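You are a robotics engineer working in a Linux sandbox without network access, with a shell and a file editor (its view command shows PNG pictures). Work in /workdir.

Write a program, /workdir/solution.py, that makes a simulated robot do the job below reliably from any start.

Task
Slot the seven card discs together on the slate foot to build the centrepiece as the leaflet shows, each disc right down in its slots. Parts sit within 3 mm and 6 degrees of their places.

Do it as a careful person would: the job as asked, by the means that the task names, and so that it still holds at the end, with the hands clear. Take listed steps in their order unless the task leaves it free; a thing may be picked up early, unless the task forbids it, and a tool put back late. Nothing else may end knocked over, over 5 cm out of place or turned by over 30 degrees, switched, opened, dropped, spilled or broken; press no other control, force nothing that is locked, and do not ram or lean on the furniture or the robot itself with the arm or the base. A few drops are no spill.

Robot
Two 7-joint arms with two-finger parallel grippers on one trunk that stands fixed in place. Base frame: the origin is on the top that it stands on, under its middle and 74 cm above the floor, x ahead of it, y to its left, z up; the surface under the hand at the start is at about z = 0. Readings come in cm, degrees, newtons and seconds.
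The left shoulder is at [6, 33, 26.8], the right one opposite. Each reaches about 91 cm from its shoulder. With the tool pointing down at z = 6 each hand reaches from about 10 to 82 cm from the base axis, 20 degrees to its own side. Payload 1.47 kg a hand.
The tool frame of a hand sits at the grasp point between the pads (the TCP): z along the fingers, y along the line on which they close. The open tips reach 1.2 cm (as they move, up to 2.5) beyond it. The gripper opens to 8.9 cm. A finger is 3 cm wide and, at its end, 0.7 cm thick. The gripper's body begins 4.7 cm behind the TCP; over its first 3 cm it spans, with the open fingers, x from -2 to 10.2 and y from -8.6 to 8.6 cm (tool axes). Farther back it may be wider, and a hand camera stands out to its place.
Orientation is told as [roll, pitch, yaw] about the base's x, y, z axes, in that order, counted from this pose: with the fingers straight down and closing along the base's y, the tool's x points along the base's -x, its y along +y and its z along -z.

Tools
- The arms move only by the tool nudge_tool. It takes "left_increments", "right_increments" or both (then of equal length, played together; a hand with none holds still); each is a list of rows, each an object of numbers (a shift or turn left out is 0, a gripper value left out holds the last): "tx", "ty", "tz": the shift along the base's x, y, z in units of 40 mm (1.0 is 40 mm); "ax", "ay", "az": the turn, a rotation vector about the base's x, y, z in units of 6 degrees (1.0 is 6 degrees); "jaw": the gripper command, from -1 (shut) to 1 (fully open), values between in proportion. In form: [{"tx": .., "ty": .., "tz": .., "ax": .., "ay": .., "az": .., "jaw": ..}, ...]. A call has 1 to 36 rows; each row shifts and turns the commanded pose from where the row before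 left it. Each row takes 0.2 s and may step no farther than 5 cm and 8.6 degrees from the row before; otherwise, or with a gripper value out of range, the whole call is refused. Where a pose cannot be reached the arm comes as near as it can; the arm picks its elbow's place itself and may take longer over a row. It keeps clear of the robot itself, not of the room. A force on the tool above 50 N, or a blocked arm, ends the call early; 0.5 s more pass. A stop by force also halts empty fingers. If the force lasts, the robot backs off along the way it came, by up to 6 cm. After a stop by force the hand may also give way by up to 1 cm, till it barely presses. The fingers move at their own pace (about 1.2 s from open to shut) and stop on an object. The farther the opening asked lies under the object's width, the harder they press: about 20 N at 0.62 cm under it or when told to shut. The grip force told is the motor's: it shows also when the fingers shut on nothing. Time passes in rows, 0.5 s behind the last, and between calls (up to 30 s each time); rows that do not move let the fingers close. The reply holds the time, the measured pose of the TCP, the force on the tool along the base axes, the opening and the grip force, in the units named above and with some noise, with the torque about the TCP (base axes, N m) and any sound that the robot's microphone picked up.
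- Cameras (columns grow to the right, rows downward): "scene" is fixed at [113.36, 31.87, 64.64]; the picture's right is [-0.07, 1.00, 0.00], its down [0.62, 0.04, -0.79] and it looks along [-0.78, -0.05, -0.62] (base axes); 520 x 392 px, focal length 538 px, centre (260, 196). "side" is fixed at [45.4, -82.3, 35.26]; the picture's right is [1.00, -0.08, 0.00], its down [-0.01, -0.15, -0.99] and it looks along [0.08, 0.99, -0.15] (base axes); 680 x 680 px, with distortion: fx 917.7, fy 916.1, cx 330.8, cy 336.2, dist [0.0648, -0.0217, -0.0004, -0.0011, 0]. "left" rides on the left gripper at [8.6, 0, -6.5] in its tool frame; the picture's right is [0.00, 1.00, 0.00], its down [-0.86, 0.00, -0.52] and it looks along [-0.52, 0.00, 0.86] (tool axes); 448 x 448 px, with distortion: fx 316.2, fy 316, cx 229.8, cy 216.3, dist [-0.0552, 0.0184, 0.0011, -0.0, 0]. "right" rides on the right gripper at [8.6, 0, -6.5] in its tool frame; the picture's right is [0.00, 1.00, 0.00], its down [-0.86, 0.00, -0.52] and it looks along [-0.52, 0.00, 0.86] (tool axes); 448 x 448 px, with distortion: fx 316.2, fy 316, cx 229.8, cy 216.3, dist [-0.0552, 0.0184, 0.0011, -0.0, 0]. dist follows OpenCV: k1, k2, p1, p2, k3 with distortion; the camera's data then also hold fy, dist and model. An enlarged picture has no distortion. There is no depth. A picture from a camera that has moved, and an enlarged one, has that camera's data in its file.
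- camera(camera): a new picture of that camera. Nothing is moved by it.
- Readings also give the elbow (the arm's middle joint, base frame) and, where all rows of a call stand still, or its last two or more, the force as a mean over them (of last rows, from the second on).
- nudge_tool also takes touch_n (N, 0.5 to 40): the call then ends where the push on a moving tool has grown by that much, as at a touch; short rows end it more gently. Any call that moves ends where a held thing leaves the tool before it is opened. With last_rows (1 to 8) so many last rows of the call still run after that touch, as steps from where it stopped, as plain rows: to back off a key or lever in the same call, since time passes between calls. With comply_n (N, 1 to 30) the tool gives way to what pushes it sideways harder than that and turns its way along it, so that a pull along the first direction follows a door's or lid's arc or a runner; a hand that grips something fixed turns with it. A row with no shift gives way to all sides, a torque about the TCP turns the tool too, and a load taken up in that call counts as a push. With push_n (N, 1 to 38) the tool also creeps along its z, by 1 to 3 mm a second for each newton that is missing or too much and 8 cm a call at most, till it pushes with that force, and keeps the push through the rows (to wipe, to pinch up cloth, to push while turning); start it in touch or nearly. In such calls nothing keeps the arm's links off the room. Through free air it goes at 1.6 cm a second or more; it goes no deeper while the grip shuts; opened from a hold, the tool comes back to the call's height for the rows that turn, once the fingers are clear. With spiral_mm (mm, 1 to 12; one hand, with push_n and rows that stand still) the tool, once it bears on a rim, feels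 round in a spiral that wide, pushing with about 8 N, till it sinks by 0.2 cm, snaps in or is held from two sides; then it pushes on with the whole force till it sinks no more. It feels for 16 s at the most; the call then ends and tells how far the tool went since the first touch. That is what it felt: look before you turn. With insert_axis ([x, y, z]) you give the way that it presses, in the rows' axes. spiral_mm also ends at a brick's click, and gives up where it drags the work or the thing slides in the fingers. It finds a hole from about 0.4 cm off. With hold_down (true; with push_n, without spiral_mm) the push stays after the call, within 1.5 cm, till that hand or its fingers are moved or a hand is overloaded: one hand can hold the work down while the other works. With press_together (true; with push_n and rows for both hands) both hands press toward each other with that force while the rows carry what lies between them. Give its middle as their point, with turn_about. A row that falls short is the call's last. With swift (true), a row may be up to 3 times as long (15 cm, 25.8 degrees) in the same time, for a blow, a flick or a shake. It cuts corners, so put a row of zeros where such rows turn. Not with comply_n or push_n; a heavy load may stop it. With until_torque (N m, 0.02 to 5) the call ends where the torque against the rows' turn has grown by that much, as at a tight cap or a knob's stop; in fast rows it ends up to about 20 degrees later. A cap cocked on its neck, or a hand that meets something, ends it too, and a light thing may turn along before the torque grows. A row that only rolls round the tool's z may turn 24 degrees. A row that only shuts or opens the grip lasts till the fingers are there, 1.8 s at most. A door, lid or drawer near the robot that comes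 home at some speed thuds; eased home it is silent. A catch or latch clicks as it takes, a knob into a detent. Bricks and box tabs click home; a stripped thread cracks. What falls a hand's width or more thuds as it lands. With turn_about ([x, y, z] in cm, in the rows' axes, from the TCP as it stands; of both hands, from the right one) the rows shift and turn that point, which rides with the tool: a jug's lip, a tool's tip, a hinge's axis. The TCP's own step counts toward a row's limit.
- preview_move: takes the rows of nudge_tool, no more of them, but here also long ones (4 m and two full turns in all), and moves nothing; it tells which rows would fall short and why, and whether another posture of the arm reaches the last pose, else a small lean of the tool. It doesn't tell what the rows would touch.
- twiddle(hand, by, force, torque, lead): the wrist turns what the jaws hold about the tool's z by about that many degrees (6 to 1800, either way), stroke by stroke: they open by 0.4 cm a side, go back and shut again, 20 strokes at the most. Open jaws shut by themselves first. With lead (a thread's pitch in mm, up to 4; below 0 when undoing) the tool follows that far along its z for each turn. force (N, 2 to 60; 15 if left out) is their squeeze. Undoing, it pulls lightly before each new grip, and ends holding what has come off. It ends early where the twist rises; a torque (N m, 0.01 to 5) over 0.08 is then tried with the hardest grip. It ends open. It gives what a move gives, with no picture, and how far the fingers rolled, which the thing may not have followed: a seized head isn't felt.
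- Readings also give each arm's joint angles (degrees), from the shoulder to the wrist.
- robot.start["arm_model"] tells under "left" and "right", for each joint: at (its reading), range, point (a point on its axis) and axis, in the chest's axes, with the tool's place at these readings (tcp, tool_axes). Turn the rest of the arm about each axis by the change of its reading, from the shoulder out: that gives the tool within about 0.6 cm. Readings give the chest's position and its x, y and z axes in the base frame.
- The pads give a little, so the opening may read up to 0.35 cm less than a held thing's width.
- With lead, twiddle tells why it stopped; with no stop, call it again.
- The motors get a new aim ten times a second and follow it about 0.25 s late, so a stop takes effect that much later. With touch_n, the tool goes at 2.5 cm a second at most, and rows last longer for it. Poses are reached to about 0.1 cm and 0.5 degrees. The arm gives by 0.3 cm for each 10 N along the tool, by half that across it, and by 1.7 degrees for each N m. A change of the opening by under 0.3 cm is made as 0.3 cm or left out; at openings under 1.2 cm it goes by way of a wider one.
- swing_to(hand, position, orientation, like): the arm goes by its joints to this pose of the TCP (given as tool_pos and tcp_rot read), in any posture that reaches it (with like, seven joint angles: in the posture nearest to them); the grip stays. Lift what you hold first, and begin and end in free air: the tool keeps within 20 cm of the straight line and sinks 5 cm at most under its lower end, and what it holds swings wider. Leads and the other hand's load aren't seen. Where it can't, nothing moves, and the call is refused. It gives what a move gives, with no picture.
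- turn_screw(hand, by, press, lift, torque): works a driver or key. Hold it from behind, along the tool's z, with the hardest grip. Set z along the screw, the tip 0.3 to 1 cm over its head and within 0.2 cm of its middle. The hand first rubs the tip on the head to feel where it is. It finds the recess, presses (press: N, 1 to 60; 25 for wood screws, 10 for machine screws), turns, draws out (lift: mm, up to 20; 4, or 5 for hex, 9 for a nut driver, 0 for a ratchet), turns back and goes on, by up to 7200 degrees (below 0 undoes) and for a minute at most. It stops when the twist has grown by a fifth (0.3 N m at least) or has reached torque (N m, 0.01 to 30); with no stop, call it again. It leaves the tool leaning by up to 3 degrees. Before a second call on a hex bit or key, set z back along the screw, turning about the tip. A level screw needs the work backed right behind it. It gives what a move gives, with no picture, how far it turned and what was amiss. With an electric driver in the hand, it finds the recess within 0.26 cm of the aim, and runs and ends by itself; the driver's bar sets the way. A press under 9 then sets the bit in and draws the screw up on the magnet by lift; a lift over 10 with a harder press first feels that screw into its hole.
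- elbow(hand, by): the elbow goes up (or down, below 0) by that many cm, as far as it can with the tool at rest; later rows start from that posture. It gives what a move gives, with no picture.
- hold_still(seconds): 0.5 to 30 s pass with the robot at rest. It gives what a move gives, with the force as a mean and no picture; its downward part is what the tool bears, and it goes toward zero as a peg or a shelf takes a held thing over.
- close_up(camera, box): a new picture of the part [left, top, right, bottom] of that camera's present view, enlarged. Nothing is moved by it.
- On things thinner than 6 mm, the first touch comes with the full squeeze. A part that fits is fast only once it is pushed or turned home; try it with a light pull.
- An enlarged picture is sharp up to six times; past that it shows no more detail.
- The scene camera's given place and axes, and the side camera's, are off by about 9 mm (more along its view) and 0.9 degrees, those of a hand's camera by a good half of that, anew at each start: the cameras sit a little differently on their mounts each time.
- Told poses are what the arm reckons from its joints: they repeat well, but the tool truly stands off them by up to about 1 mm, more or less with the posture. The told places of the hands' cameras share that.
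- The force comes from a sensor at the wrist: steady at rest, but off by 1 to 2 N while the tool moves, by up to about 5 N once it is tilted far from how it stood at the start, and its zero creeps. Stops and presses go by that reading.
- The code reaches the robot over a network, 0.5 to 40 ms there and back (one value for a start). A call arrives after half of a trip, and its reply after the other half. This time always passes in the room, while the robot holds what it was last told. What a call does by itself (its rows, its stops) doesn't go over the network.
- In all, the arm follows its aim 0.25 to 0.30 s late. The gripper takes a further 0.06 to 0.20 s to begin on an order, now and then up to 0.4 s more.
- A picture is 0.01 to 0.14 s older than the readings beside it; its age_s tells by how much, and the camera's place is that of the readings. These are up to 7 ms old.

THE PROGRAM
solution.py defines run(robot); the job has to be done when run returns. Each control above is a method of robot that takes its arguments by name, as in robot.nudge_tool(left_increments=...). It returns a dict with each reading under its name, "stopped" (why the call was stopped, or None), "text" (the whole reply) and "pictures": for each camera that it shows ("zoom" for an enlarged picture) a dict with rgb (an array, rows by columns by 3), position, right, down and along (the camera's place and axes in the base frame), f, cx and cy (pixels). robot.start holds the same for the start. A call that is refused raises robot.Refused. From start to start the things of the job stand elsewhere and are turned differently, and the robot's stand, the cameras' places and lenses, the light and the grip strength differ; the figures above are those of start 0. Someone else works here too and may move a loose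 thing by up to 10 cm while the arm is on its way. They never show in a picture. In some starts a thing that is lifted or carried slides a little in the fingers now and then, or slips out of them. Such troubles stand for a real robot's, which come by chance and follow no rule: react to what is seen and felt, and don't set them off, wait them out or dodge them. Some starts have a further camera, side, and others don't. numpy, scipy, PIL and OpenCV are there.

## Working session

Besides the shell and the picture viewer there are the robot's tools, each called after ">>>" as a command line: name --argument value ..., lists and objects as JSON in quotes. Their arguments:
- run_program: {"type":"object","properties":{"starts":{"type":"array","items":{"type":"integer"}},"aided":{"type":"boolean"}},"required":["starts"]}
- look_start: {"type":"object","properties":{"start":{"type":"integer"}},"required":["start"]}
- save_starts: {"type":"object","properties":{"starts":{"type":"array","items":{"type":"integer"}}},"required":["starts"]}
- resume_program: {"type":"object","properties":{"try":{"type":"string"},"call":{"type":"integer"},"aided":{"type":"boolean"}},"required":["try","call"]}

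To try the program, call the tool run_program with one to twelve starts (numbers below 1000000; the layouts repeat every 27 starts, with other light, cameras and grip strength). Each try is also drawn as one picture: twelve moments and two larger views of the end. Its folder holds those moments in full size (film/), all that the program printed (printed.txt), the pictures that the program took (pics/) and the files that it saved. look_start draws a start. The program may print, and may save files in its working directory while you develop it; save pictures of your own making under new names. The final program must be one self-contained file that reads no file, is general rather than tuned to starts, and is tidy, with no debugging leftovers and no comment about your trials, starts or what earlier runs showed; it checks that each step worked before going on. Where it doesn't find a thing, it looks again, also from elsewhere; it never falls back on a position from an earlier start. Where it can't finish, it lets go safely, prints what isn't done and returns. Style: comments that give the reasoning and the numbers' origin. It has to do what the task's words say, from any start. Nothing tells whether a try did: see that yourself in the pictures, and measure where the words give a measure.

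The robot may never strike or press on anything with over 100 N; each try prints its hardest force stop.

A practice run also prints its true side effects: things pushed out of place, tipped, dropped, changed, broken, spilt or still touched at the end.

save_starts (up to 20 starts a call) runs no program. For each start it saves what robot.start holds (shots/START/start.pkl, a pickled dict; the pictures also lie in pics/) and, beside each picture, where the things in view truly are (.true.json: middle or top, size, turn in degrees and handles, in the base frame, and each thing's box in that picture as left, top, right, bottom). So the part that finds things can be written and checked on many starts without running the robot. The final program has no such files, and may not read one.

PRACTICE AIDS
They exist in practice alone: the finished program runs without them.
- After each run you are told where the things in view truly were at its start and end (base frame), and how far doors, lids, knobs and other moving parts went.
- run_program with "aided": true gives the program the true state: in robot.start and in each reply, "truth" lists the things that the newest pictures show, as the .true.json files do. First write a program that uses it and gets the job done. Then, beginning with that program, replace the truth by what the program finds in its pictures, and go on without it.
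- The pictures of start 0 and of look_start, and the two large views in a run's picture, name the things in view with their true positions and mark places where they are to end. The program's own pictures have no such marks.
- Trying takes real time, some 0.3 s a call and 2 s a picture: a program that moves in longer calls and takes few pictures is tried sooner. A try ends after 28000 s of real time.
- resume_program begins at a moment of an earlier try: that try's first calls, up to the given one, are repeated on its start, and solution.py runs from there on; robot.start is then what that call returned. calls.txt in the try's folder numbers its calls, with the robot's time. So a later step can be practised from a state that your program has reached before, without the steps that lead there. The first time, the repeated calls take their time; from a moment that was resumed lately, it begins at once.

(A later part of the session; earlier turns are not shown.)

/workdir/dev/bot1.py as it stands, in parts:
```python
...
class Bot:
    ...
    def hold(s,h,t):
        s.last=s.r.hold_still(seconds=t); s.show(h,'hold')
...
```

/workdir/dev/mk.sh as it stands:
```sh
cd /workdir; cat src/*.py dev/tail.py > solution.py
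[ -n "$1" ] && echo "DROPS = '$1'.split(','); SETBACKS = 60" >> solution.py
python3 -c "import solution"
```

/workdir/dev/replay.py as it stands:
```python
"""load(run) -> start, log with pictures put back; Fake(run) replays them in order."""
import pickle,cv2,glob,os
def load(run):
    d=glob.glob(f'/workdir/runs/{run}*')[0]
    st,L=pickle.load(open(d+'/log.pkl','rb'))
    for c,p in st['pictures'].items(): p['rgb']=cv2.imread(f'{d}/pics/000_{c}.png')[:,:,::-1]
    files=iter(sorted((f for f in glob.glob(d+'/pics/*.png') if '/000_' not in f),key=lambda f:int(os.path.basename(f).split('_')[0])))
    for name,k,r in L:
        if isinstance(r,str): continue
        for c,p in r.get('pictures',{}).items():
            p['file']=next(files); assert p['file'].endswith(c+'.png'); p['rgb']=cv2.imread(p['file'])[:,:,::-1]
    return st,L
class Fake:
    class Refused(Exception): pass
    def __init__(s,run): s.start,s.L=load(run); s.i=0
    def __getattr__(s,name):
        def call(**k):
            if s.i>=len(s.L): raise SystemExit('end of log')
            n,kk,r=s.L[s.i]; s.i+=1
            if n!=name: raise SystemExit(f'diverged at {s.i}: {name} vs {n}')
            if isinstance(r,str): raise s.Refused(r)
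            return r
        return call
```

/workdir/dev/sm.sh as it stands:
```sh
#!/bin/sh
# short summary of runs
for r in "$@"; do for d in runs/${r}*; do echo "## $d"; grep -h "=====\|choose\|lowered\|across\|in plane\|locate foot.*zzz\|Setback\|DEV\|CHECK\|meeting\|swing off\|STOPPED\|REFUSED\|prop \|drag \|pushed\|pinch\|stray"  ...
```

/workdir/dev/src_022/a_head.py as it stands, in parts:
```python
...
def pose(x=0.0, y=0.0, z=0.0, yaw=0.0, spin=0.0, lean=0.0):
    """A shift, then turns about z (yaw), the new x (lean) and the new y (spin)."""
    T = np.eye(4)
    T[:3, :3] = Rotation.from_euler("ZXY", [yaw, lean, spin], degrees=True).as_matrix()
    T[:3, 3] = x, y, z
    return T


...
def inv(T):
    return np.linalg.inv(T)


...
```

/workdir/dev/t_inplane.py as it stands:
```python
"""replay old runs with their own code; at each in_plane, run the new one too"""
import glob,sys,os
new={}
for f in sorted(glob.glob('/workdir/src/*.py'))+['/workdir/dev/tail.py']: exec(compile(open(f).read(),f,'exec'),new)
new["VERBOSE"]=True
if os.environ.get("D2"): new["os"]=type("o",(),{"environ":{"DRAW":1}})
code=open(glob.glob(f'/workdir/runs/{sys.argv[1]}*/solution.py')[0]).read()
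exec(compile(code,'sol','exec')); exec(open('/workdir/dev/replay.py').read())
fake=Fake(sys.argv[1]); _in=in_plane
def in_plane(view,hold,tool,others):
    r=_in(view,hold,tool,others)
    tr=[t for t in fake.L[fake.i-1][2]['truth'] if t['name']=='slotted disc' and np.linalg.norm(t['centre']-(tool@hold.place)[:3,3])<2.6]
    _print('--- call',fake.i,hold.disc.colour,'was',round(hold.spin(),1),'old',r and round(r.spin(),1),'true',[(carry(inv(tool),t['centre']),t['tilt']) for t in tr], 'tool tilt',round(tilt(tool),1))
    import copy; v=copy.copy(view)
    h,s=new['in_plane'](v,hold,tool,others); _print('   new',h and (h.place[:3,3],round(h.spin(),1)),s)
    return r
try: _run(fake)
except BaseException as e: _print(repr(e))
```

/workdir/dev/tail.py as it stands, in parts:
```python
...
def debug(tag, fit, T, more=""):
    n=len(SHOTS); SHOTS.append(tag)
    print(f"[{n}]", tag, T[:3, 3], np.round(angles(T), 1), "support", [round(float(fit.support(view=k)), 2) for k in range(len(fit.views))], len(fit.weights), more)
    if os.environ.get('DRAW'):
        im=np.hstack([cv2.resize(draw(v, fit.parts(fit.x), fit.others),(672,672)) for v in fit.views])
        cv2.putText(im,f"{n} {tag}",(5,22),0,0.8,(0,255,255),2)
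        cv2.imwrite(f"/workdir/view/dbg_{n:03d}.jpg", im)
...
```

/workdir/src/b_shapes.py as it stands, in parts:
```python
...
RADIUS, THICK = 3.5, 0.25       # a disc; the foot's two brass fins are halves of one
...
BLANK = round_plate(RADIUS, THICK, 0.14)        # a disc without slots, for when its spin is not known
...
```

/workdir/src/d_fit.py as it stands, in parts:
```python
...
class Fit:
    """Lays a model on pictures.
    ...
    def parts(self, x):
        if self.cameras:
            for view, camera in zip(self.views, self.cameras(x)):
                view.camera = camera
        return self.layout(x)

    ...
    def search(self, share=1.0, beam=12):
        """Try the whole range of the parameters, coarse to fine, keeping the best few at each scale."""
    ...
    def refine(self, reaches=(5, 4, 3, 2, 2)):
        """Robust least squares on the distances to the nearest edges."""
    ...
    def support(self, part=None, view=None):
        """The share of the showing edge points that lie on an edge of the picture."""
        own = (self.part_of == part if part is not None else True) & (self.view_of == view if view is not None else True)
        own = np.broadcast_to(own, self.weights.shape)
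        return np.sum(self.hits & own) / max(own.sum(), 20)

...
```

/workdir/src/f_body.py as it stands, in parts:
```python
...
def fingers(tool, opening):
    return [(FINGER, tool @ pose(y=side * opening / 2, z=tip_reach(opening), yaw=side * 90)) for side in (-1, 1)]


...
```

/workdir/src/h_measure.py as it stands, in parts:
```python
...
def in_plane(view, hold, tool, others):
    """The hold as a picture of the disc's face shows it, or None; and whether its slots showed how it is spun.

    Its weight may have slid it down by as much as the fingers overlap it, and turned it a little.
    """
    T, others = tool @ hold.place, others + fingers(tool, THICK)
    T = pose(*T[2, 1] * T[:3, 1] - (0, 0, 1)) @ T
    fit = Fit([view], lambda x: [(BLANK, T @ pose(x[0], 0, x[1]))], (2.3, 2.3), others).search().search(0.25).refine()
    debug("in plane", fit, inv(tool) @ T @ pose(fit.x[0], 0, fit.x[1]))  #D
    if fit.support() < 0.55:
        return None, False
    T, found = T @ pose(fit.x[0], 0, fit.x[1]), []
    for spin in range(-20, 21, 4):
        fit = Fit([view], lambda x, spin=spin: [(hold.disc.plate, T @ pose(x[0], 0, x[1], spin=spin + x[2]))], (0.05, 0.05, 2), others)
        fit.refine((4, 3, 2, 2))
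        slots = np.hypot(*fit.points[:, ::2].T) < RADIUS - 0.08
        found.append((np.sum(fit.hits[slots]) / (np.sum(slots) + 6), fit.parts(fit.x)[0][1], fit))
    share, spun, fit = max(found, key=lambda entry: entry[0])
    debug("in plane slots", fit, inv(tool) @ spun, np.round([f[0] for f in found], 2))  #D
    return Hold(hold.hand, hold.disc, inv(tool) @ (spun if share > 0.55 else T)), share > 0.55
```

```bash
cd /workdir && for r in 021_start7 025_start23; do python3 dev/t_inplane.py $r 2>&1 | grep -v "^Setback\|^DEV" | cut -c1-220 | grep -A4 "^--- call" ; done
```

```text
--- call 66 pink was 179.8 old -179.9 true [(array([-0.04, -0.04,  2.72]), 0)] tool tilt 0.3
[0] in plane [-0.   -0.02  2.63] [ -0.  179.8   0. ] support [0.83] 140 
[1] in plane slots [-0.   -0.02  2.64] [  -0.  -179.5    0. ] support [0.86] 198 [0.06 0.04 0.56 0.59 0.52 0.82 0.83 0.52 0.46 0.35 0.11]
   new (array([-0.  , -0.02,  2.64]), -179.5) True
--- call 184 grey was 179.8 old -176.0 true [(array([-0.18,  0.03,  4.41]), 4)] tool tilt 0.2
[2] in plane [ 1.24 -0.07  1.32] [ 180.  -179.8    0. ] support [0.5] 133 
   new None False
--- call 222 green was -180.0 old -179.5 true [(array([0.06, 0.03, 2.7 ]), 0)] tool tilt 0.0
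[3] in plane [-0.13  0.03  2.68] [-180.  180.    0.] support [0.84] 129 
[4] in plane slots [-0.13  0.03  2.67] [-180.   179.6    0. ] support [0.82] 154 [0.3  0.35 0.48 0.41 0.64 0.67 0.29 0.11 0.13 0.04 0.11]
   new (array([-0.13,  0.03,  2.67]), -179.6) True
--- call 261 green was 179.9 old 179.7 true [(array([-0.1 , -0.  ,  3.21]), 0)] tool tilt 0.1
[5] in plane [-0.09 -0.    3.17] [ 180.  -179.9    0. ] support [0.84] 153 
[6] in plane slots [-0.09 -0.    3.17] [-180.   179.9    0. ] support [0.88] 173 [0.03 0.1  0.37 0.42 0.76 0.76 0.76 0.   0.5  0.59 0.58]
   new (array([-0.09, -0.  ,  3.17]), -179.9) True
DONE 477.2
--- call 92 pink was 179.8 old 177.1 true [(array([0.15, 0.01, 4.7 ]), 3)] tool tilt 0.2
[0] in plane [ 0.14 -0.    4.76] [ -0.  179.8   0. ] support [0.85] 179 
[1] in plane slots [0.14 0.   4.76] [ -0.  177.1   0. ] support [0.9] 256 [0.2  0.24 0.4  0.38 0.78 0.8  0.43 0.44 0.25 0.24 0.1 ]
   new (array([0.14, 0.  , 4.76]), 177.1) True
--- call 151 grey was -164.9 old -165.5 true [(array([0.44, 0.03, 3.62]), 8)] tool tilt 15.2
[2] in plane [ 0.38 -0.02  3.56] [-180.   164.9    0. ] support [0.85] 130 
[3] in plane slots [ 0.38 -0.02  3.55] [-180.   155.8    0. ] support [0.86] 207 [0.24 0.29 0.78 0.79 0.43 0.26 0.27 0.24 0.3  0.35 0.35]
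   new (array([ 0.38, -0.02,  3.55]), -155.8) True
--- call 162 grey was -165.5 old -170.6 true [(array([0.46, 0.03, 3.61]), 9)] tool tilt 14.8
[4] in plane [ 0.41 -0.07  3.63] [-180.   165.5    0. ] support [0.84] 125 
[5] in plane slots [ 0.41 -0.07  3.64] [-180.   156.1    0. ] support [0.81] 178 [0.41 0.38 0.58 0.57 0.43 0.36 0.34 0.35 0.52 0.38 0.12]
   new (array([ 0.41, -0.07,  3.64]), -156.1) True
--- call 170 grey was -170.6 old -169.5 true [(array([0.47, 0.03, 3.58]), 14)] tool tilt 9.4
[6] in plane [ 0.44 -0.01  3.63] [-180.   170.6    0. ] support [0.91] 122 
[7] in plane slots [ 0.44 -0.01  3.62] [-180.  156.    0.] support [0.86] 195 [0.23 0.66 0.7  0.38 0.35 0.29 0.18 0.4  0.4  0.36 0.33]
   new (array([ 0.44, -0.01,  3.62]), -156.0) True
DONE 659.0
```

```bash
cd /workdir && python3 - <<'E'
p='src/h_measure.py'; s=open(p).read()
a=s.index('    T, others = tool @ hold.place, others + fingers(tool, THICK)\n')
b=s.index('    for spin in range(-20, 21, 4):')
s=s[:a]+'''    T, others, found = tool @ hold.place, others + fingers(tool, THICK), []
    for sunk in np.arange(0, 2.6, 0.8):
        start = pose(*sunk * (T[2, 1] * T[:3, 1] - (0, 0, 1))) @ T
        fit = Fit([view], lambda x, start=start: [(BLANK, start @ pose(x[0], 0, x[1]))], (0.9, 0.9), others).search().refine()
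        found.append((fit.support(), fit.parts(fit.x)[0][1], fit))
    share, T, fit = max(found, key=lambda entry: entry[0])
    debug("in plane", fit, inv(tool) @ T, np.round([f[0] for f in found], 2))  #D
    if share < 0.55:
        return None, False
    found = []
'''+s[b:]
open(p,'w').write(s)
E
for r in 021_start7 025_start23 022_start13 022_start2; do python3 dev/t_inplane.py $r 2>&1 | grep -v "^Setback\|^DEV" | cut -c1-220 | grep -A3 "^--- call" | grep -v "slots" ; done
```

```text
--- call 66 pink was 179.8 old -179.9 true [(array([-0.04, -0.04,  2.72]), 0)] tool tilt 0.3
[0] in plane [-0.   -0.02  2.63] [ -0.  179.8   0. ] support [0.83] 140 [0.83 0.83 0.41 0.42]
   new (array([-0.  , -0.02,  2.64]), -179.4) True
--- call 184 grey was 179.8 old -176.0 true [(array([-0.18,  0.03,  4.41]), 4)] tool tilt 0.2
[2] in plane [-0.11 -0.07  4.31] [ 180.  -179.8    0. ] support [0.78] 118 [0.47 0.77 0.78 0.78]
   new (array([-0.11, -0.07,  4.3 ]), -175.6) True
--- call 222 green was -180.0 old -179.5 true [(array([0.06, 0.03, 2.7 ]), 0)] tool tilt 0.0
[4] in plane [-0.13  0.03  2.68] [-180.  180.    0.] support [0.84] 129 [0.84 0.82 0.83 0.41]
   new (array([-0.13,  0.03,  2.68]), -179.6) True
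--- call 261 green was 179.9 old 179.7 true [(array([-0.1 , -0.  ,  3.21]), 0)] tool tilt 0.1
[6] in plane [-0.09 -0.    3.17] [ 180.  -179.9    0. ] support [0.85] 153 [0.84 0.84 0.85 0.29]
   new (array([-0.09, -0.  ,  3.17]), -179.9) True
--- call 92 pink was 179.8 old 177.1 true [(array([0.15, 0.01, 4.7 ]), 3)] tool tilt 0.2
[0] in plane [0.14 0.   4.76] [ -0.  179.8   0. ] support [0.86] 179 [0.29 0.86 0.86 0.86]
   new (array([ 0.14, -0.  ,  4.76]), 177.1) True
--- call 151 grey was -164.9 old -165.5 true [(array([0.44, 0.03, 3.62]), 8)] tool tilt 15.2
[2] in plane [ 0.38 -0.02  3.56] [-180.   164.9    0. ] support [0.88] 130 [0.85 0.85 0.85 0.88]
   new (array([ 0.38, -0.02,  3.55]), -155.8) True
--- call 162 grey was -165.5 old -170.6 true [(array([0.46, 0.03, 3.61]), 9)] tool tilt 14.8
[4] in plane [ 0.41 -0.07  3.63] [-180.   165.5    0. ] support [0.85] 125 [0.84 0.85 0.85 0.3 ]
   new (array([ 0.41, -0.07,  3.64]), -156.1) True
--- call 170 grey was -170.6 old -169.5 true [(array([0.47, 0.03, 3.58]), 14)] tool tilt 9.4
[6] in plane [ 0.44 -0.01  3.63] [-180.   170.6    0. ] support [0.92] 122 [0.91 0.91 0.92 0.33]
   new (array([ 0.44, -0.01,  3.62]), -156.0) True
--- call 124 pink was 179.9 old 179.9 true [(array([0.01, 0.07, 4.62]), 1)] tool tilt 0.1
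[0] in plane [ 0.03 -0.07  4.52] [ -0.  179.9   0. ] support [0.95] 166 [0.29 0.94 0.95 0.94]
   new (array([ 0.02, -0.07,  4.52]), 179.9) True
```

```bash
cd /workdir && sh dev/mk.sh && cp -r src dev/src_026 && df -h /workdir | tail -1 && du -sh runs
```

```text
/dev/vda        252G  2.2G   79G   3% /
513M	runs
```

>>> run_program --starts '[3,4,5,18,20,24]' --aided true

```text
start 3: the program ran to its end; ended at 367 s after 271 calls; force stops 0; side effects: none; picture: runs/026_start3/film.png
truly, at the start (base frame, cm): slate foot middle [45.7, 20.3, 2.8], turned 30.0 degrees; slotted disc middle [29.8, 9.4, 4.2], turned 65.0 degrees; slotted disc middle [61.6, 34.2, 4.2], turned 27.0 degrees; slotted disc middle [24.8, 11.7, 4.2], turned 65.0 degrees; slotted disc middle [66.5, 24.4, 4.2], turned 27.0 degrees; slotted disc middle [34.8, 7.0, 4.2], turned 65.0 degrees; slotted disc middle [64.0, 29.3, 4.2], turned 27.0 degrees; slotted disc middle [19.9, 14.0, 4.2], turned 65.0 degrees; leaflet middle [34.6, 47.2, 13.3], turned 46.0 degrees; disc rack middle [27.4, 10.6, 0.8], turned 65.0 degrees; disc rack middle [64.1, 29.4, 0.8], turned 27.0 degrees
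truly, at the end (base frame, cm): slate foot middle [45.7, 20.3, 2.8], turned 30.0 degrees; slotted disc middle [44.0, 19.3, 5.6], turned 120.0 degrees; slotted disc middle [47.4, 21.3, 5.6], turned -60.0 degrees; slotted disc middle [46.7, 18.5, 9.2], turned 31.0 degrees; slotted disc middle [44.7, 22.0, 9.2], turned 31.0 degrees; slotted disc middle [44.0, 19.2, 12.8], turned 121.0 degrees; slotted disc middle [47.4, 21.3, 12.8], turned -59.0 degrees; slotted disc middle [45.7, 20.3, 16.8], turned 31.0 degrees; disc rack middle [64.1, 29.4, 0.8], turned 27.0 degrees; disc rack middle [27.4, 10.6, 0.8], turned 65.0 degrees; leaflet middle [34.6, 47.2, 13.3], turned 46.0 degrees
truly, parts that move: window handle turns from 0 (shut) to 90 (open) degrees: 0 at the start, 0 to 0 on the way, 0 at the end
DONE 366.5
calls 271 cpu 25

start 4: the program ran to its end; ended at 573 s after 398 calls; force stops 0; side effects: none; picture: runs/026_start4/film.png
truly, at the start (base frame, cm): slate foot middle [47.9, 22.4, 2.8], turned 16.0 degrees; slotted disc middle [37.3, 10.7, 4.2], turned 54.0 degrees; slotted disc middle [51.5, 41.9, 4.2], turned 33.0 degrees; slotted disc middle [32.9, 13.9, 4.2], turned 54.0 degrees; slotted disc middle [57.5, 32.7, 4.2], turned 33.0 degrees; slotted disc middle [41.8, 7.4, 4.2], turned 54.0 degrees; slotted disc middle [54.5, 37.3, 4.2], turned 33.0 degrees; slotted disc middle [28.5, 17.2, 4.2], turned 54.0 degrees; leaflet middle [33.2, 47.5, 13.3], turned 37.0 degrees; disc rack middle [54.6, 37.3, 0.8], turned 33.0 degrees; disc rack middle [35.2, 12.4, 0.8], turned 54.0 degrees
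truly, at the end (base frame, cm): slate foot middle [47.9, 22.4, 2.8], turned 16.0 degrees; slotted disc middle [46.0, 21.8, 5.6], turned 106.0 degrees; slotted disc middle [49.8, 23.0, 5.6], turned -74.0 degrees; slotted disc middle [47.4, 24.3, 9.2], turned 16.0 degrees; slotted disc middle [48.5, 20.5, 9.2], turned 16.0 degrees; slotted disc middle [49.9, 22.9, 12.8], turned -74.0 degrees; slotted disc middle [46.0, 21.8, 12.8], turned -74.0 degrees; slotted disc middle [47.9, 22.4, 16.8], turned -164.0 degrees; disc rack middle [35.0, 12.6, 0.8], turned 54.0 degrees; disc rack middle [54.6, 37.3, 0.8], turned 33.0 degrees; leaflet middle [33.2, 47.5, 13.3], turned 37.0 degrees
Setback: a grey disc has slipped out of the fingers
DEV at call 124 165.2
Setback: a grey disc has slipped out of the fingers
DEV at call 151 203.8
Setback: a grey disc has slipped out of the fingers
DEV at call 182 246.7
Setback: a grey disc was drawn out
DEV at call 202 288.4
Setback: a grey disc was drawn out
DEV at call 219 323.0
DONE 573.1
calls 398 cpu 51

start 5: the program ran to its end; ended at 328 s after 247 calls; force stops 0; side effects: none; picture: runs/026_start5/film.png
truly, at the start (base frame, cm): slate foot middle [45.8, 28.0, 2.8], turned 71.0 degrees; slotted disc middle [37.0, 11.9, 4.2], turned 42.0 degrees; slotted disc middle [62.4, 41.7, 4.2], turned 75.0 degrees; slotted disc middle [33.3, 16.0, 4.2], turned 42.0 degrees; slotted disc middle [73.0, 38.8, 4.2], turned 75.0 degrees; slotted disc middle [40.6, 7.8, 4.2], turned 42.0 degrees; slotted disc middle [67.7, 40.2, 4.2], turned 75.0 degrees; slotted disc middle [29.7, 20.1, 4.2], turned 42.0 degrees; leaflet middle [32.7, 48.9, 13.3], turned 45.0 degrees; disc rack middle [35.3, 14.0, 0.8],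 turned 42.0 degrees; disc rack middle [67.7, 40.3, 0.8], turned 75.0 degrees
truly, at the end (base frame, cm): slate foot middle [45.9, 27.9, 2.8], turned 72.0 degrees; slotted disc middle [46.5, 29.8, 5.6], turned -18.0 degrees; slotted disc middle [45.2, 26.0, 5.6], turned -18.0 degrees; slotted disc middle [47.8, 27.3, 9.2], turned -109.0 degrees; slotted disc middle [44.0, 28.6, 9.2], turned 72.0 degrees; slotted disc middle [45.3, 26.0, 12.8], turned -19.0 degrees; slotted disc middle [46.5, 29.8, 12.8], turned -19.0 degrees; slotted disc middle [45.9, 27.9, 16.8], turned 72.0 degrees; disc rack middle [35.2, 14.1, 0.8], turned 42.0 degrees; leaflet middle [32.7, 48.9, 13.3], turned 45.0 degrees; disc rack middle [67.7, 40.3, 0.8], turned 75.0 degrees
truly, parts that move: window handle turns from 0 (shut) to 90 (open) degrees: 0 at the start, 0 to 0 on the way, 0 at the end
DONE 328.3
calls 247 cpu 24

start 18: the program ran to its end; ended at 559 s after 409 calls; force stops 0; side effects: none; picture: runs/026_start18/film.png
truly, at the start (base frame, cm): slate foot middle [28.2, -28.0, 2.8], turned -38.0 degrees; slotted disc middle [13.9, -16.2, 4.2], turned -13.0 degrees; slotted disc middle [30.8, -43.2, 4.2], turned -38.0 degrees; slotted disc middle [15.0, -10.9, 4.2], turned -13.0 degrees; slotted disc middle [24.1, -51.9, 4.2], turned -38.0 degrees; slotted disc middle [12.7, -21.6, 4.2], turned -13.0 degrees; slotted disc middle [27.5, -47.5, 4.2], turned -38.0 degrees; slotted disc middle [16.2, -5.5, 4.2], turned -13.0 degrees; leaflet middle [45.6, -6.3, 13.3], turned -45.0 degrees; disc rack middle [27.6, -47.6, 0.8], turned -38.0 degrees
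truly, at the end (base frame, cm): slate foot middle [28.2, -28.0, 2.8], turned -38.0 degrees; slotted disc middle [29.7, -29.2, 5.6], turned -128.0 degrees; slotted disc middle [26.6, -26.7, 5.6], turned 52.0 degrees; slotted disc middle [29.4, -26.4, 9.2], turned -38.0 degrees; slotted disc middle [26.9, -29.6, 9.2], turned -38.0 degrees; slotted disc middle [26.6, -26.8, 12.8], turned -128.0 degrees; slotted disc middle [29.7, -29.2, 12.8], turned 52.0 degrees; slotted disc middle [28.2, -28.0, 16.8], turned -38.0 degrees; leaflet middle [45.6, -6.3, 13.3], turned -45.0 degrees; disc rack middle [14.6, -13.6, 0.8], turned -13.0 degrees; disc rack middle [27.6, -47.6, 0.8], turned -38.0 degrees
truly, parts that move: window handle turns from 0 (shut) to 90 (open) degrees: 0 at the start, 0 to 0 on the way, 0 at the end
Setback: the rack for 4 was not found
DEV at call 59 93.2
Setback: a gold disc is not right down in its slots
DEV at call 341 475.6
DONE 559.1
calls 409 cpu 69

start 20: the program ran to its end; ended at 395 s after 291 calls; force stops 0; side effects: none; picture: runs/026_start20/film.png
truly, at the start (base frame, cm): slate foot middle [19.1, -9.5, 2.8], turned -97.0 degrees; slotted disc middle [15.7, 10.7, 4.2], turned -95.0 degrees; slotted disc middle [27.3, -23.6, 4.2], turned -87.0 degrees; slotted disc middle [21.2, 10.2, 4.2], turned -95.0 degrees; slotted disc middle [16.4, -24.2, 4.2], turned -87.0 degrees; slotted disc middle [10.2, 11.2, 4.2], turned -95.0 degrees; slotted disc middle [21.9, -23.9, 4.2], turned -87.0 degrees; slotted disc middle [26.7, 9.7, 4.2], turned -95.0 degrees; leaflet middle [51.5, -1.3, 13.3], turned -102.0 degrees; disc rack middle [21.9, -24.0, 0.8], turned -87.0 degrees; disc rack middle [18.4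, 10.3, 0.8], turned -95.0 degrees
truly, at the end (base frame, cm): slate foot middle [19.1, -9.5, 2.8], turned -97.0 degrees; slotted disc middle [19.3, -7.5, 5.6], turned -7.0 degrees; slotted disc middle [18.8, -11.5, 5.6], turned -7.0 degrees; slotted disc middle [17.1, -9.2, 9.2], turned -97.0 degrees; slotted disc middle [21.1, -9.8, 9.2], turned -98.0 degrees; slotted disc middle [18.8, -11.5, 12.8], turned -7.0 degrees; slotted disc middle [19.3, -7.5, 12.8], turned -8.0 degrees; slotted disc middle [19.1, -9.5, 16.8], turned -98.0 degrees; disc rack middle [21.8, -24.0, 0.8], turned -87.0 degrees; disc rack middle [18.3, 10.4, 0.8], turned -95.0 degrees; leaflet middle [51.5, -1.3, 13.3], turned -102.0 degrees
DONE 395.2
calls 291 cpu 29

start 24: the program ran to its end; ended at 420 s after 322 calls; force stops 0; side effects: none; picture: runs/026_start24/film.png
truly, at the start (base frame, cm): slate foot middle [16.5, -2.8, 2.8], turned -86.0 degrees; slotted disc middle [8.7, 18.4, 4.2], turned -78.0 degrees; slotted disc middle [26.1, -20.0, 4.2], turned -93.0 degrees; slotted disc middle [14.1, 19.5, 4.2], turned -78.0 degrees; slotted disc middle [15.1, -19.4, 4.2], turned -93.0 degrees; slotted disc middle [3.3, 17.2, 4.2], turned -78.0 degrees; slotted disc middle [20.6, -19.7, 4.2], turned -93.0 degrees; slotted disc middle [19.5, 20.7, 4.2], turned -78.0 degrees; leaflet middle [52.7, -8.2, 13.3], turned -109.0 degrees; disc rack middle [20.6, -19.8, 0.8], turned -93.0 degrees
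truly, at the end (base frame, cm): slate foot middle [16.5, -2.8, 2.8], turned -86.0 degrees; slotted disc middle [16.7, -4.7, 5.6], turned 4.0 degrees; slotted disc middle [16.4, -0.8, 5.6], turned 4.0 degrees; slotted disc middle [14.5, -2.9, 9.2], turned -86.0 degrees; slotted disc middle [18.5, -2.6, 9.2], turned -85.0 degrees; slotted disc middle [16.4, -0.8, 12.8], turned -176.0 degrees; slotted disc middle [16.7, -4.7, 12.8], turned 4.0 degrees; slotted disc middle [16.5, -2.8, 16.8], turned -86.0 degrees; disc rack middle [20.6, -19.8, 0.8], turned -93.0 degrees; disc rack middle [11.4, 18.8, 0.8], turned -78.0 degrees; leaflet middle [52.7, -8.2, 13.3], turned -109.0 degrees
Setback: a gold disc is not right down in its slots
DEV at call 283 370.6
DONE 419.7
calls 322 cpu 33
```

```bash
cd /workdir && sh dev/sm.sh 026_start4 | sed -n 1,70p
```

```text
## runs/026_start4
===== pink 26.5
choose 18.4 rack for 4 right  tilt 0 route 3.1
   lowered True [0.09 0.05 2.17] [0.0, 0.4, 0.9]
[16] in plane [ 0.14 -0.05  4.55] [-180. -180.    0.] support [0.87] 166 [0.33 0.87 0.87 0.87]
[17] in plane slots [ 0.13 -0.05  4.55] [ 180.  -175.9    0. ] support [0.93] 225 [0.1  0.13 0.11 0.65 0.66 0.59 0.87 0.86 0.43 0.44 0.2 ]
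   across 0.26
   pushed 7 0.24
CHECK pink [ 0.01 -0.01 -0.01] [-0.01 -0.17  0.05] 0.95
===== pink 77.3
choose 19.9 rack for 3 left  tilt 0 route 4.2
   swing off 82 [ 44.  -0. -55. 125.  -1.  53.  23.] [-14.  -0.  14.   0.   0.  -0.  -0.]
   swing off 92 [ -3.   2.   8. 102.  -0.  75. -31.] [ 17.  -0. -17.   0.   1.  -0.  -1.]
   swing off 93 [  0.  -1.  13. 126.   1.  55. -62.] [ 17.  -0. -17.   0.  -1.  -0.   0.]
   lowered True [0.03 0.01 0.09] [0.2, -0.7, 1.1]
CHECK pink [ 0.01 -0.01  0.01] [-0.15 -0.25  0.03] 0.93
===== grey 141.8
choose 6.5 rack for 4 right  tilt 0 route 3.4
   STOPPED 124 nudge_tool stopped in row 3 (right hand): the held thing left the tool; the commanded pose is now the measured one
Setback: a grey disc has slipped out of the fingers
DEV at call 124 165.2
[38] stray [32.55 13.65  4.2 ] [-126.2  178.2   -1.7] support [0.92, 0.92] 569 [ 0.81 -0.59 -0.03]
===== grey 180.7
choose 7.7 loose grey disc right  tilt 2 route 3.4
   STOPPED 151 nudge_tool stopped in row 3 (right hand): the held thing left the tool; the commanded pose is now the measured one
Setback: a grey disc has slipped out of the fingers
DEV at call 151 203.8
[44] stray [32.56 14.04  4.15] [-126.1  172.4   -0.1] support [0.85, 0.91] 537 [ 0.81 -0.59 -0.  ]
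===== grey 219.8
choose 9.3 loose grey disc right  tilt 8 route 3.4
   STOPPED 182 nudge_tool stopped in row 3 (right hand): the held thing left the tool; the commanded pose is now the measured one
Setback: a grey disc has slipped out of the fingers
DEV at call 182 246.7
[50] stray [35.74 12.22  1.72] [173.   70.8  90. ] support [0.88, 0.93] 671 [-0. -0.  1.]
===== grey 263.2
drag 29.8 left [34.74 10.48  5.27] [5.   8.66 0.  ]
Setback: a grey disc was drawn out
DEV at call 202 288.4
[54] stray [38.43 15.76  1.35] [-36.1 -77.2  69.5] support [1.0, 0.81] 598 [0.21 0.28 0.94]
===== grey 302.9
drag 13.4 right [39.08 13.94  5.32] [-2.59  9.66  0.  ]
Setback: a grey disc was drawn out
DEV at call 219 323.0
[58] stray [38.07 17.8   1.03] [ 144.6 -104.   -74.7] support [1.0, 0.9] 627 [-0.15 -0.22 -0.96]
===== grey 339.8
choose 110.3 loose grey disc right rim tilt 0 route 85.9
   meeting 63.4 2 35.9 329 36
   lowered True [-0.05 -0.01  0.67] [0.6, 0.6, 1.0]
   pushed 7 -0.17
CHECK grey [0.01 0.   0.02] [-0.16  0.15 -0.57] 0.93
===== grey 406.7
choose 7.6 rack for 3 left  tilt 0 route 4.2
   lowered True [ 0.1  -0.03  0.1 ] [0.0, -0.4, 0.8]
   swing off 303 [ 34.   0. -15.  85.   0.  95. -11.] [-24.   0.  24.  -0.  -0.   0.   0.]
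   swing off 304 [ 33.   0. -11. 116.   0.  64. -52.] [-21.   0.  22.  -0.  -0.   0.   0.]
CHECK grey [0.01 0.02 0.02] [ 0.14 -0.25 -0.1 ] 0.93
===== green 445.6
choose 7.0 rack for 3 left  tilt 0 route 3.6
   lowered True [ 0.09  0.02 -0.09] [0.5, 0.1, 0.7]
CHECK green [0.02 0.04 0.05] [ 0.    0.2  -0.06] 0.9
===== green 487.6
choose 8.3 rack for 4 left  tilt 0 route 4.4
   lowered True [0.07 0.03 0.05] [0.3, -0.1, 0.8]
CHECK green [0.03 0.03 0.04] [ 0.11 -0.03 -0.43] 0.89
===== gold 528.4
choose 15.9 rack for 4 left  tilt 0 route 3.1
   lowered True [ 0.06 -0.05  0.28] [0.3, -0.2, 1.3]
   pushed 7 0.26
   pushed 10 0.26
CHECK gold [ 0.02 -0.   -0.  ] [0.03 0.29 0.07] 0.92
```

```bash
cd /workdir && grep -n "" runs/026_start18/full.txt | sed -n 1,75p | cut -c1-170; echo ....; sed -n '/===== gold/,$p' runs/026_start18/full.txt | cut -c1-190
```

```text
1:find foot 0 0.93 0.2 [ 28.5 -28. ] 148
2:   seen 0.85 [ 27.5 -28.5] 142
3:[0] locate foot [ 27.4  -28.06   0.05] [141.8   0.    0. ] support [0.84] 474 
4:   parts [0.74, 0.95]
5:find leaflet 0 0.83 0.35 [45.5 -6. ] -45
6:find rack for 4 0 0.51 0.43 [ 25. -50.] 140
7:   seen 0.42 [ 25.  -49.5] 140
8:[1] locate rack for 4 [ 25.5  -49.89   0.53] [142.5   0.    0. ] support [0.65] 1198 
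9:   parts [0.53, 0.88, 0.88, 0.91, 0.08]
10:find rack for 4 1 0.72 0.59 [ 29.5 -45.5] 138
11:   seen 0.33 [ 28.5 -47.5] 145
12:[2] locate rack for 4 [ 29.14 -45.62   0.72] [142.7   0.    0. ] support [0.55] 1177 
13:   parts [0.29, 0.03, 0.78, 0.84, 0.81]
14:find rack for 4 2 0.85 0.34 [ 14.5 -14.5] 168
15:   seen 0.73 [ 14.5 -14.5] 168
16:[3] locate rack for 4 [ 14.93 -14.08   0.02] [167.   0.   0.] support [0.75] 1063 
17:   parts [0.76, 0.72, 0.69, 0.7, 0.89]
18:   card [0.38 0.6  0.44] [127, 82, 69, 2] [38, 38, 76, 120]
19:   card [0.27 0.04 0.49] [49, 2, 40, 56] [188, 188, 72, 115]
20:   card [0.56 0.07 0.16] [1, 24, 120, 44] [161, 161, 57, 91]
21:find rack for 4 3 0.54 0.4 [ 13.  -20.5] 168
22:   seen 0.59 [ 15.5 -10.5] 168
23:[4] locate rack for 4 [15.65 -8.52  0.5 ] [167.5   0.    0. ] support [0.65] 984 
24:   parts [0.56, 0.0, 0.86, 0.88, 0.79]
25:find rack for 4 4 0.62 0.31 [ 14.5 -14.5] 168
26:   seen 0.16 [ 11.5 -24.5] 160
27:[5] locate rack for 4 [ 12.29 -25.2    0.07] [167.3   0.    0. ] support [0.7] 401 
28:   parts [0.49, 0.79, 0.73, 0.0, 0.0]
29:find rack for 4 5 0.37 0.36 [ 25.5 -50.5] 142
30:   seen 0.1 [ 30.5 -39. ] 172
31:find rack for 4 6 0.53 0.2 [16. -6.] 170
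32:   seen 0.16 [33.5 -3. ] 42
33:[6] locate rack for 4 [32.37 -1.32 -0.76] [44.  0.  0.] support [0.3] 1137 
34:   parts [0.24, 0.32, 0.19, 0.28, 0.53]
35:find rack for 4 7 0.33 0.23 [ 13.  -19.5] 162
36:   seen 0.19 [  7. -17.] 78
37:[7] locate rack for 4 [  8.55 -18.86  -1.09] [85.4  0.   0. ] support [0.2] 880 
38:   parts [0.14, 0.45, 0.21, 0.25, 0.01]
39:find rack for 4 8 0.03 0.02 [10.  35.5] 138
40:   seen 0.1 [ 0.5 35. ] 95
41:find rack for 4 9 0.09 0.07 [-3. 64.] 128
42:   seen 0.21 [-2.  62.5] 125
43:[8] locate rack for 4 [-1.26 63.2  -0.11] [124.9   0.    0. ] support [0.31] 1086 
44:   parts [0.44, 0.23, 0.31, 0.33, 0.29]
45:Setback: the rack for 4 was not found
46:DEV at call 59 93.2
47:find rack for 4 0 0.31 0.27 [ 26.5 -49. ] 145
48:   seen 0.37 [ 28.  -47.5] 142
49:[9] locate rack for 4 [ 25.87 -49.55   0.74] [142.2   0.    0. ] support [0.63] 1113 
50:   parts [0.49, 0.87, 0.88, 0.83, 0.01]
51:find rack for 4 1 0.6 0.24 [ 14.5 -12. ] 172
52:   seen 0.68 [ 14.  -13.5] 165
53:[10] locate rack for 4 [ 14.3  -13.32   0.61] [167.4   0.    0. ] support [0.76] 1186 
54:   parts [0.82, 0.65, 0.76, 0.71, 0.86]
55:   card [0.39 0.6  0.6 ] [126, 83, 74, 3] [59, 59, 85, 130]
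56:   card [0.28 0.03 0.68] [48, 3, 45, 57] [201, 201, 113, 150]
57:   card [0.58 0.07 0.34] [3, 26, 126, 45] [200, 200, 113, 135]
58:   card [0.04 0.26 0.64] [143, 44, 4, 64] [107, 107, 218, 185]
59:find rack for 3 0 1.17 0.37 [ 27.  -47.5] 145
60:   seen 0.66 [ 27.  -47.5] 142
61:[11] locate rack for 3 [ 27.58 -47.32   0.62] [142.1   0.    0. ] support [0.8] 844 
62:   parts [0.58, 0.85, 0.84, 0.84]
63:   card [0.58 0.15 0.25] [3, 30, 121, 35] [280, 280, 150, 200]
64:   card [0.08 0.33 0.5 ] [136, 44, 2, 50] [113, 113, 246, 194]
65:   card [0.29 0.05 0.52] [44, 1, 42, 52] [289, 289, 163, 204]
66:===== pink 106.0
67:choose 18.4 rack for 4 left  tilt 0 route 3.1
68:[12] locate foot [ 28.27 -28.48   0.06] [141.9   0.    0. ] support [0.93] 553 
69:[13] locate foot [ 28.58 -28.45   0.07] [141.9   0.    0. ] support [0.95] 560 
70:[14] locate foot [ 28.71 -28.     0.08] [141.9   0.    0. ] support [0.92] 514 
71:[15] locate foot [ 28.6  -27.69   0.07] [141.8   0.    0. ] support [0.95] 558 
72:[16] locate foot [ 28.3  -27.49   0.06] [141.9   0.    0. ] support [0.93] 550 
73:calibration left [-0.59 -0.56  0.    0.03  0.13  0.59  0.38  0.12  0.19 -0.19  0.19 -0.4 ] 0.032
74:[17] locate rack for 4 [ 14.48 -13.57   0.07] [167.5   0.    0. ] support [0.65] 952 
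75:[18] measure [ 13.89 -16.26   4.27] [167.4   1.9   0. ] support [0.9] 299 [ 0.    0.   -0.    0.01  1.86 -0.09]
....
===== gold 419.5
choose 7.2 rack for 4 left  tilt 0 route 3.3
[70] locate rack for 4 [ 14.59 -13.62   0.14] [167.8   0.    0. ] support [0.78] 465 
[71] measure [16.24 -5.62  4.22] [167.5   1.2   0.1] support [0.91] 228 [ 0.07  0.09 -0.12  0.06  1.23 -0.35]
   card [0.37 0.65 0.07] [147, 99, 76, 3] [115, 115, 141, 186]
[72] measure [16.23 -5.63  4.21] [167.5   1.3   0.1] support [0.91, 0.89] 418 [ 0.    0.   -0.    0.01  0.03  0.03]
[73] in fingers [0.02 0.03 2.75] [ -0.  179.9   0. ] support [0.86] 113 
[74] locate foot [ 28.24 -28.04   0.13] [142.4   0.    0. ] support [0.9] 782 
   mouths [ 2.02  0.01 -0.85 -2.    0.   -0.84] held [0.02 0.03 2.75] 179.9
[75] in fingers [0.02 0.04 2.75] [ -0.  179.9   0. ] support [0.78] 113 
[76] locate foot [ 28.25 -28.03   0.09] [142.4   0.    0. ] support [0.91] 573 
   mouths [ 2.02  0.01 -0.85 -1.99  0.   -0.84] held [0.02 0.04 2.75] 179.9
   lowered True [-0.   -0.01  0.77] [-0.3, -0.1, 0.5]
   pushed 7 0.75
   pushed 10 0.76
[77] locate foot [ 28.1  -27.97   0.03] [142.2   0.    0. ] support [0.65] 1407 
CHECK gold [-0.7   0.01  0.45] [ 0.02 -8.47  0.18] 0.91
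[78] locate foot [ 28.23 -28.02   0.01] [142.1   0.    0. ] support [0.57] 1448 
CHECK gold [-0.66  0.04  0.56] [ 0.11 -8.12  0.2 ] 0.92
Setback: a gold disc is not right down in its slots
DEV at call 341 475.6
seek (0, 0) 0.49 [  8.13 -47.86   3.12] [-0.79 -0.28 -0.55]
[79] trace
   closer 0.35 [  8.91 -47.44   3.63] [ 0.82  0.55 -0.15]
[80] trace
   closer 0.51 [  8.3  -54.54   2.89] [ 0.63  0.38 -0.68]
[81] trace
   spins [(96, -357), (-117, -360), (-108, -391), (87, -389)]
[82] stray [  9.18 -54.62   3.53] [-48.  103.4 -53.6] support [0.1, 0.24] 539 [ 0.44  0.4  -0.8 ]
   closer 0.57 [  7.29 -51.07   2.33] [0.61 0.13 0.78]
[83] trace
   spins [(6, -594), (-102, -632), (14, -615), (-33, -622)]
[84] stray [  6.89 -51.92   2.94] [-83.3  10.3  65.6] support [0.18, 0.06, 0.2] 842 [0.41 0.05 0.91]
seek (0, 0) 1.3 [ 28.78 -28.29  17.61] [ 0.48  0.87 -0.1 ]
[85] trace
   closer 2.53 [ 28.69 -28.24  16.86] [-0.61 -0.79 -0.  ]
[86] trace
   closer 4.4 [ 28.56 -28.43  17.26] [ 0.63  0.77 -0.02]
[87] trace
   spins [(10, 389), (20, 330), (3, 331), (26, 316)]
[88] stray [ 28.66 -28.41  17.23] [-37.7  10.2  -0.1] support [0.9, 0.92] 479 [ 0.61  0.79 -0.  ]
===== gold 506.4
choose 12.4 loose gold disc right  tilt 10 route 4.3
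[89] measure [ 28.66 -28.4   17.27] [-37.7  11.3  -0. ] support [0.94] 243 [-0.01  0.01  0.04  0.03  1.07  0.03]
[90] measure [ 28.67 -28.39  17.3 ] [-37.5  11.2  -0.2] support [0.93, 0.99] 465 [-0.    0.01  0.02 -0.21 -0.07  0.08]
[91] in fingers [ 0.01 -0.03  2.68] [  -0.  -179.9    0. ] support [0.8] 114 
[92] locate foot [ 28.07 -27.92  -0.01] [142.3   0.    0. ] support [0.92] 913 
   mouths [ 1.97  0.01 -0.81 -1.99 -0.   -0.81] held [ 0.01 -0.03  2.68] -179.9
[93] in fingers [ 0.01 -0.05  2.68] [  -0.  -179.9    0. ] support [0.92] 114 
[94] locate foot [ 28.08 -27.93   0.02] [142.4   0.    0. ] support [0.87] 614 
   mouths [ 1.96  0.   -0.83 -1.99 -0.   -0.83] held [ 0.01 -0.05  2.68] -179.9
   lowered True [0.08 0.06 1.37] [0.3, 0.1, 0.9]
[95] locate foot [ 24.46 -25.8   -2.59] [141.9   0.    0. ] support [0.08] 766 
[96] locate foot [ 28.21 -28.01  -0.14] [142.4   0.    0. ] support [0.77] 1355 
[97] in plane [ 0.07 -0.05  2.97] [  -0.  -179.9    0. ] support [0.71] 169 [0.71 0.7  0.71 0.23]
[98] in plane slots [ 0.07 -0.05  2.97] [ -0.  179.8   0. ] support [0.76] 200 [0.15 0.41 0.39 0.54 0.56 0.73 0.74 0.66 0.55 0.16 0.25]
   across 1.12
[99] locate foot [ 29.39 -26.21   2.12] [139.8   0.    0. ] support [0.11] 1147 
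[100] locate foot [ 28.15 -28.07  -0.19] [142.5   0.    0. ] support [0.78] 1424 
[101] in plane [-0.06 -0.05  3.04] [ -0.  179.8   0. ] support [0.66] 175 [0.65 0.65 0.66 0.25]
[102] in plane slots [-0.06 -0.05  3.05] [  -0.  -176.9    0. ] support [0.77] 220 [0.   0.02 0.02 0.4  0.38 0.9  0.9  0.5  0.5  0.5  0.  ]
[103] in fingers [-0.06 -0.03  3.05] [  -0.  -176.9    0. ] support [0.94] 114 
[104] locate foot [ 28.12 -27.96   0.01] [142.2   0.    0. ] support [0.91] 561 
   mouths [ 1.97  0.   -0.83 -2.   -0.   -0.82] held [-0.06 -0.03  3.05] -176.9
   lowered True [0.01 0.06 0.13] [0.3, 0.0, 1.6]
[105] locate foot [ 28.23 -27.99   0.06] [142.3   0.    0. ] support [0.84] 1391 
CHECK gold [-0.01  0.05 -0.06] [-0.07 -0.6   0.05] 0.93
DONE 559.1
calls 409 cpu 69
```

```bash
cd /workdir && sed -n '/===== gold/,$p' runs/026_start24/full.txt | cut -c1-190
```

```text
===== gold 306.9
choose 23.7 rack for 4 left  tilt 15 route 8.8
[59] locate rack for 4 [11.55 18.88  0.14] [102.4   0.    0. ] support [0.82] 425 
[60] measure [19.51 20.7   4.22] [102.    1.7   0. ] support [0.97] 229 [ 0.07  0.08 -0.12  0.02  1.75 -0.47]
   card [ 0.38  0.66 -0.15] [148, 103, 80, 4] [136, 136, 168, 215]
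[61] measure [19.49 20.71  4.19] [102.    1.7  -0. ] support [0.96, 0.98] 418 [ 0.01  0.02 -0.03 -0.04 -0.01 -0.01]
[62] in fingers [ 0.01 -0.02  2.72] [  -0.  -164.8    0. ] support [0.53] 121 
[63] locate foot [16.48 -2.78  0.05] [94.3  0.   0. ] support [0.91] 565 
   mouths [-2.    0.01 -0.83  2.01 -0.   -0.83] held [0.01 0.   2.72] -164.8
[64] in fingers [ 0.01 -0.    2.72] [  -0.  -164.8    0. ] support [0.52] 120 
[65] locate foot [16.46 -2.8   0.05] [94.3  0.   0. ] support [0.88] 428 
   mouths [-2.    0.01 -0.83  2.01 -0.   -0.83] held [0.01 0.   2.72] -164.8
   lowered True [ 0.   -0.1   1.67] [0.4, 0.3, 0.6]
[66] locate foot [15.52 -3.87  0.42] [94.3  0.   0. ] support [0.81] 1196 
[67] in plane [0.07 0.   3.08] [  -0.  -164.8    0. ] support [0.83] 141 [0.83 0.83 0.83 0.45]
[68] in plane slots [0.07 0.   3.08] [  -0.  -157.3    0. ] support [0.87] 158 [0.29 0.3  0.39 0.32 0.58 0.62 0.7  0.73 0.59 0.25 0.21]
   across 1.33
[69] locate foot [15.49 -3.88  0.38] [94.4  0.   0. ] support [0.82] 1200 
[70] in plane [0.09 0.   3.08] [  -0.  -157.3    0. ] support [0.9] 162 [0.89 0.89 0.9  0.36]
[71] in plane slots [0.1  0.   3.07] [  -0.  -157.5    0. ] support [0.92] 204 [0.04 0.38 0.42 0.41 0.87 0.87 0.87 0.41 0.39 0.06 0.05]
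[72] in fingers [ 0.1  -0.01  3.07] [  -0.  -157.5    0. ] support [0.74] 135 
[73] locate foot [16.48 -2.79  0.02] [94.4  0.   0. ] support [0.93] 373 
   mouths [-2.    0.   -0.83  2.01 -0.   -0.83] held [ 0.1  -0.01  3.07] -157.5
   lowered True [ 0.01 -0.03  1.  ] [0.0, 0.4, 0.5]
[74] locate foot [15.5  -3.87  0.38] [94.3  0.   0. ] support [0.82] 1197 
[75] in plane [ 0.1  -0.01  3.14] [  -0.  -157.5    0. ] support [0.93] 142 [0.93 0.93 0.93 0.39]
[76] in plane slots [ 0.09 -0.01  3.14] [  -0.  -158.6    0. ] support [0.94] 163 [0.18 0.52 0.5  0.49 0.73 0.76 0.45 0.33 0.12 0.05 0.2 ]
   across 0.94
[77] locate foot [15.5  -3.84  0.41] [94.4  0.   0. ] support [0.81] 1197 
[78] in plane [ 0.15 -0.01  3.16] [  -0.  -158.6    0. ] support [0.92] 167 [0.91 0.91 0.92 0.38]
[79] in plane slots [ 0.16 -0.01  3.16] [  -0.  -157.3    0. ] support [0.94] 209 [0.07 0.07 0.42 0.4  0.42 0.87 0.87 0.38 0.4  0.4  0.04]
[80] in fingers [ 0.16 -0.02  3.16] [  -0.  -157.3    0. ] support [0.9] 138 
[81] locate foot [16.48 -2.8   0.05] [94.4  0.   0. ] support [0.92] 377 
   mouths [-2.   -0.   -0.83  2.01 -0.   -0.83] held [ 0.16 -0.02  3.16] -157.3
   lowered True [ 0.04 -0.09  0.82] [0.2, 0.4, 0.4]
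   pushed 7 0.83
   pushed 10 0.77
[82] locate foot [16.52 -2.76  0.08] [94.4  0.   0. ] support [0.62] 1429 
CHECK gold [-0.46 -0.01  0.54] [-0.73 -3.5   2.21] 0.4
[83] locate foot [16.48 -2.79  0.01] [94.2  0.   0. ] support [0.6] 1444 
CHECK gold [-0.71 -0.01  0.46] [  0.16 -10.08   0.06] 0.95
Setback: a gold disc is not right down in its slots
DEV at call 283 370.6
seek (0, 0) 1.05 [17.76 -3.87 15.39] [ 1.    0.08 -0.01]
[84] trace
   closer 3.11 [16.26 -3.52 17.96] [1.   0.06 0.07]
[85] trace
   closer 4.37 [16.63 -3.55 17.22] [-1.   -0.06  0.  ]
[86] trace
   spins [(-10, 440), (-18, 401), (-3, 364), (-113, 327)]
[87] stray [16.53 -3.48 17.29] [ 94.2 -10.3   0.1] support [0.91, 0.97] 500 [-1.   -0.07  0.  ]
===== gold 384.1
choose 11.1 loose gold disc left  tilt 10 route 3.7
[88] measure [16.58 -3.44 17.29] [ 94.3 -10.    0.2] support [0.91] 262 [ 0.03 -0.05 -0.01  0.07  0.27  0.04]
[89] measure [16.57 -3.45 17.28] [ 94.3 -10.    0.3] support [0.92, 0.98] 470 [-0.    0.01 -0.01  0.07 -0.06 -0.05]
[90] in fingers [-0.02  0.02  2.67] [  -0.  -179.9    0. ] support [0.91] 114 
[91] locate foot [16.48 -2.75  0.03] [94.3  0.   0. ] support [0.91] 803 
   mouths [-2.   -0.   -0.8   1.97  0.01 -0.81] held [-0.02  0.02  2.67] -179.9
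[92] in fingers [-0.02 -0.01  2.67] [  -0.  -179.9    0. ] support [0.91] 116 
[93] locate foot [16.5  -2.77  0.06] [94.3  0.   0. ] support [0.89] 547 
   mouths [-2.   -0.   -0.83  1.96  0.01 -0.82] held [-0.02 -0.01  2.67] -179.9
   lowered True [ 0.04 -0.   -0.03] [0.0, 0.3, -0.2]
[94] locate foot [16.46 -2.75  0.05] [94.1  0.   0. ] support [0.88] 1445 
CHECK gold [-0.02 -0.01 -0.  ] [-0.07 -0.11  0.14] 0.95
DONE 419.7
calls 322 cpu 33
```

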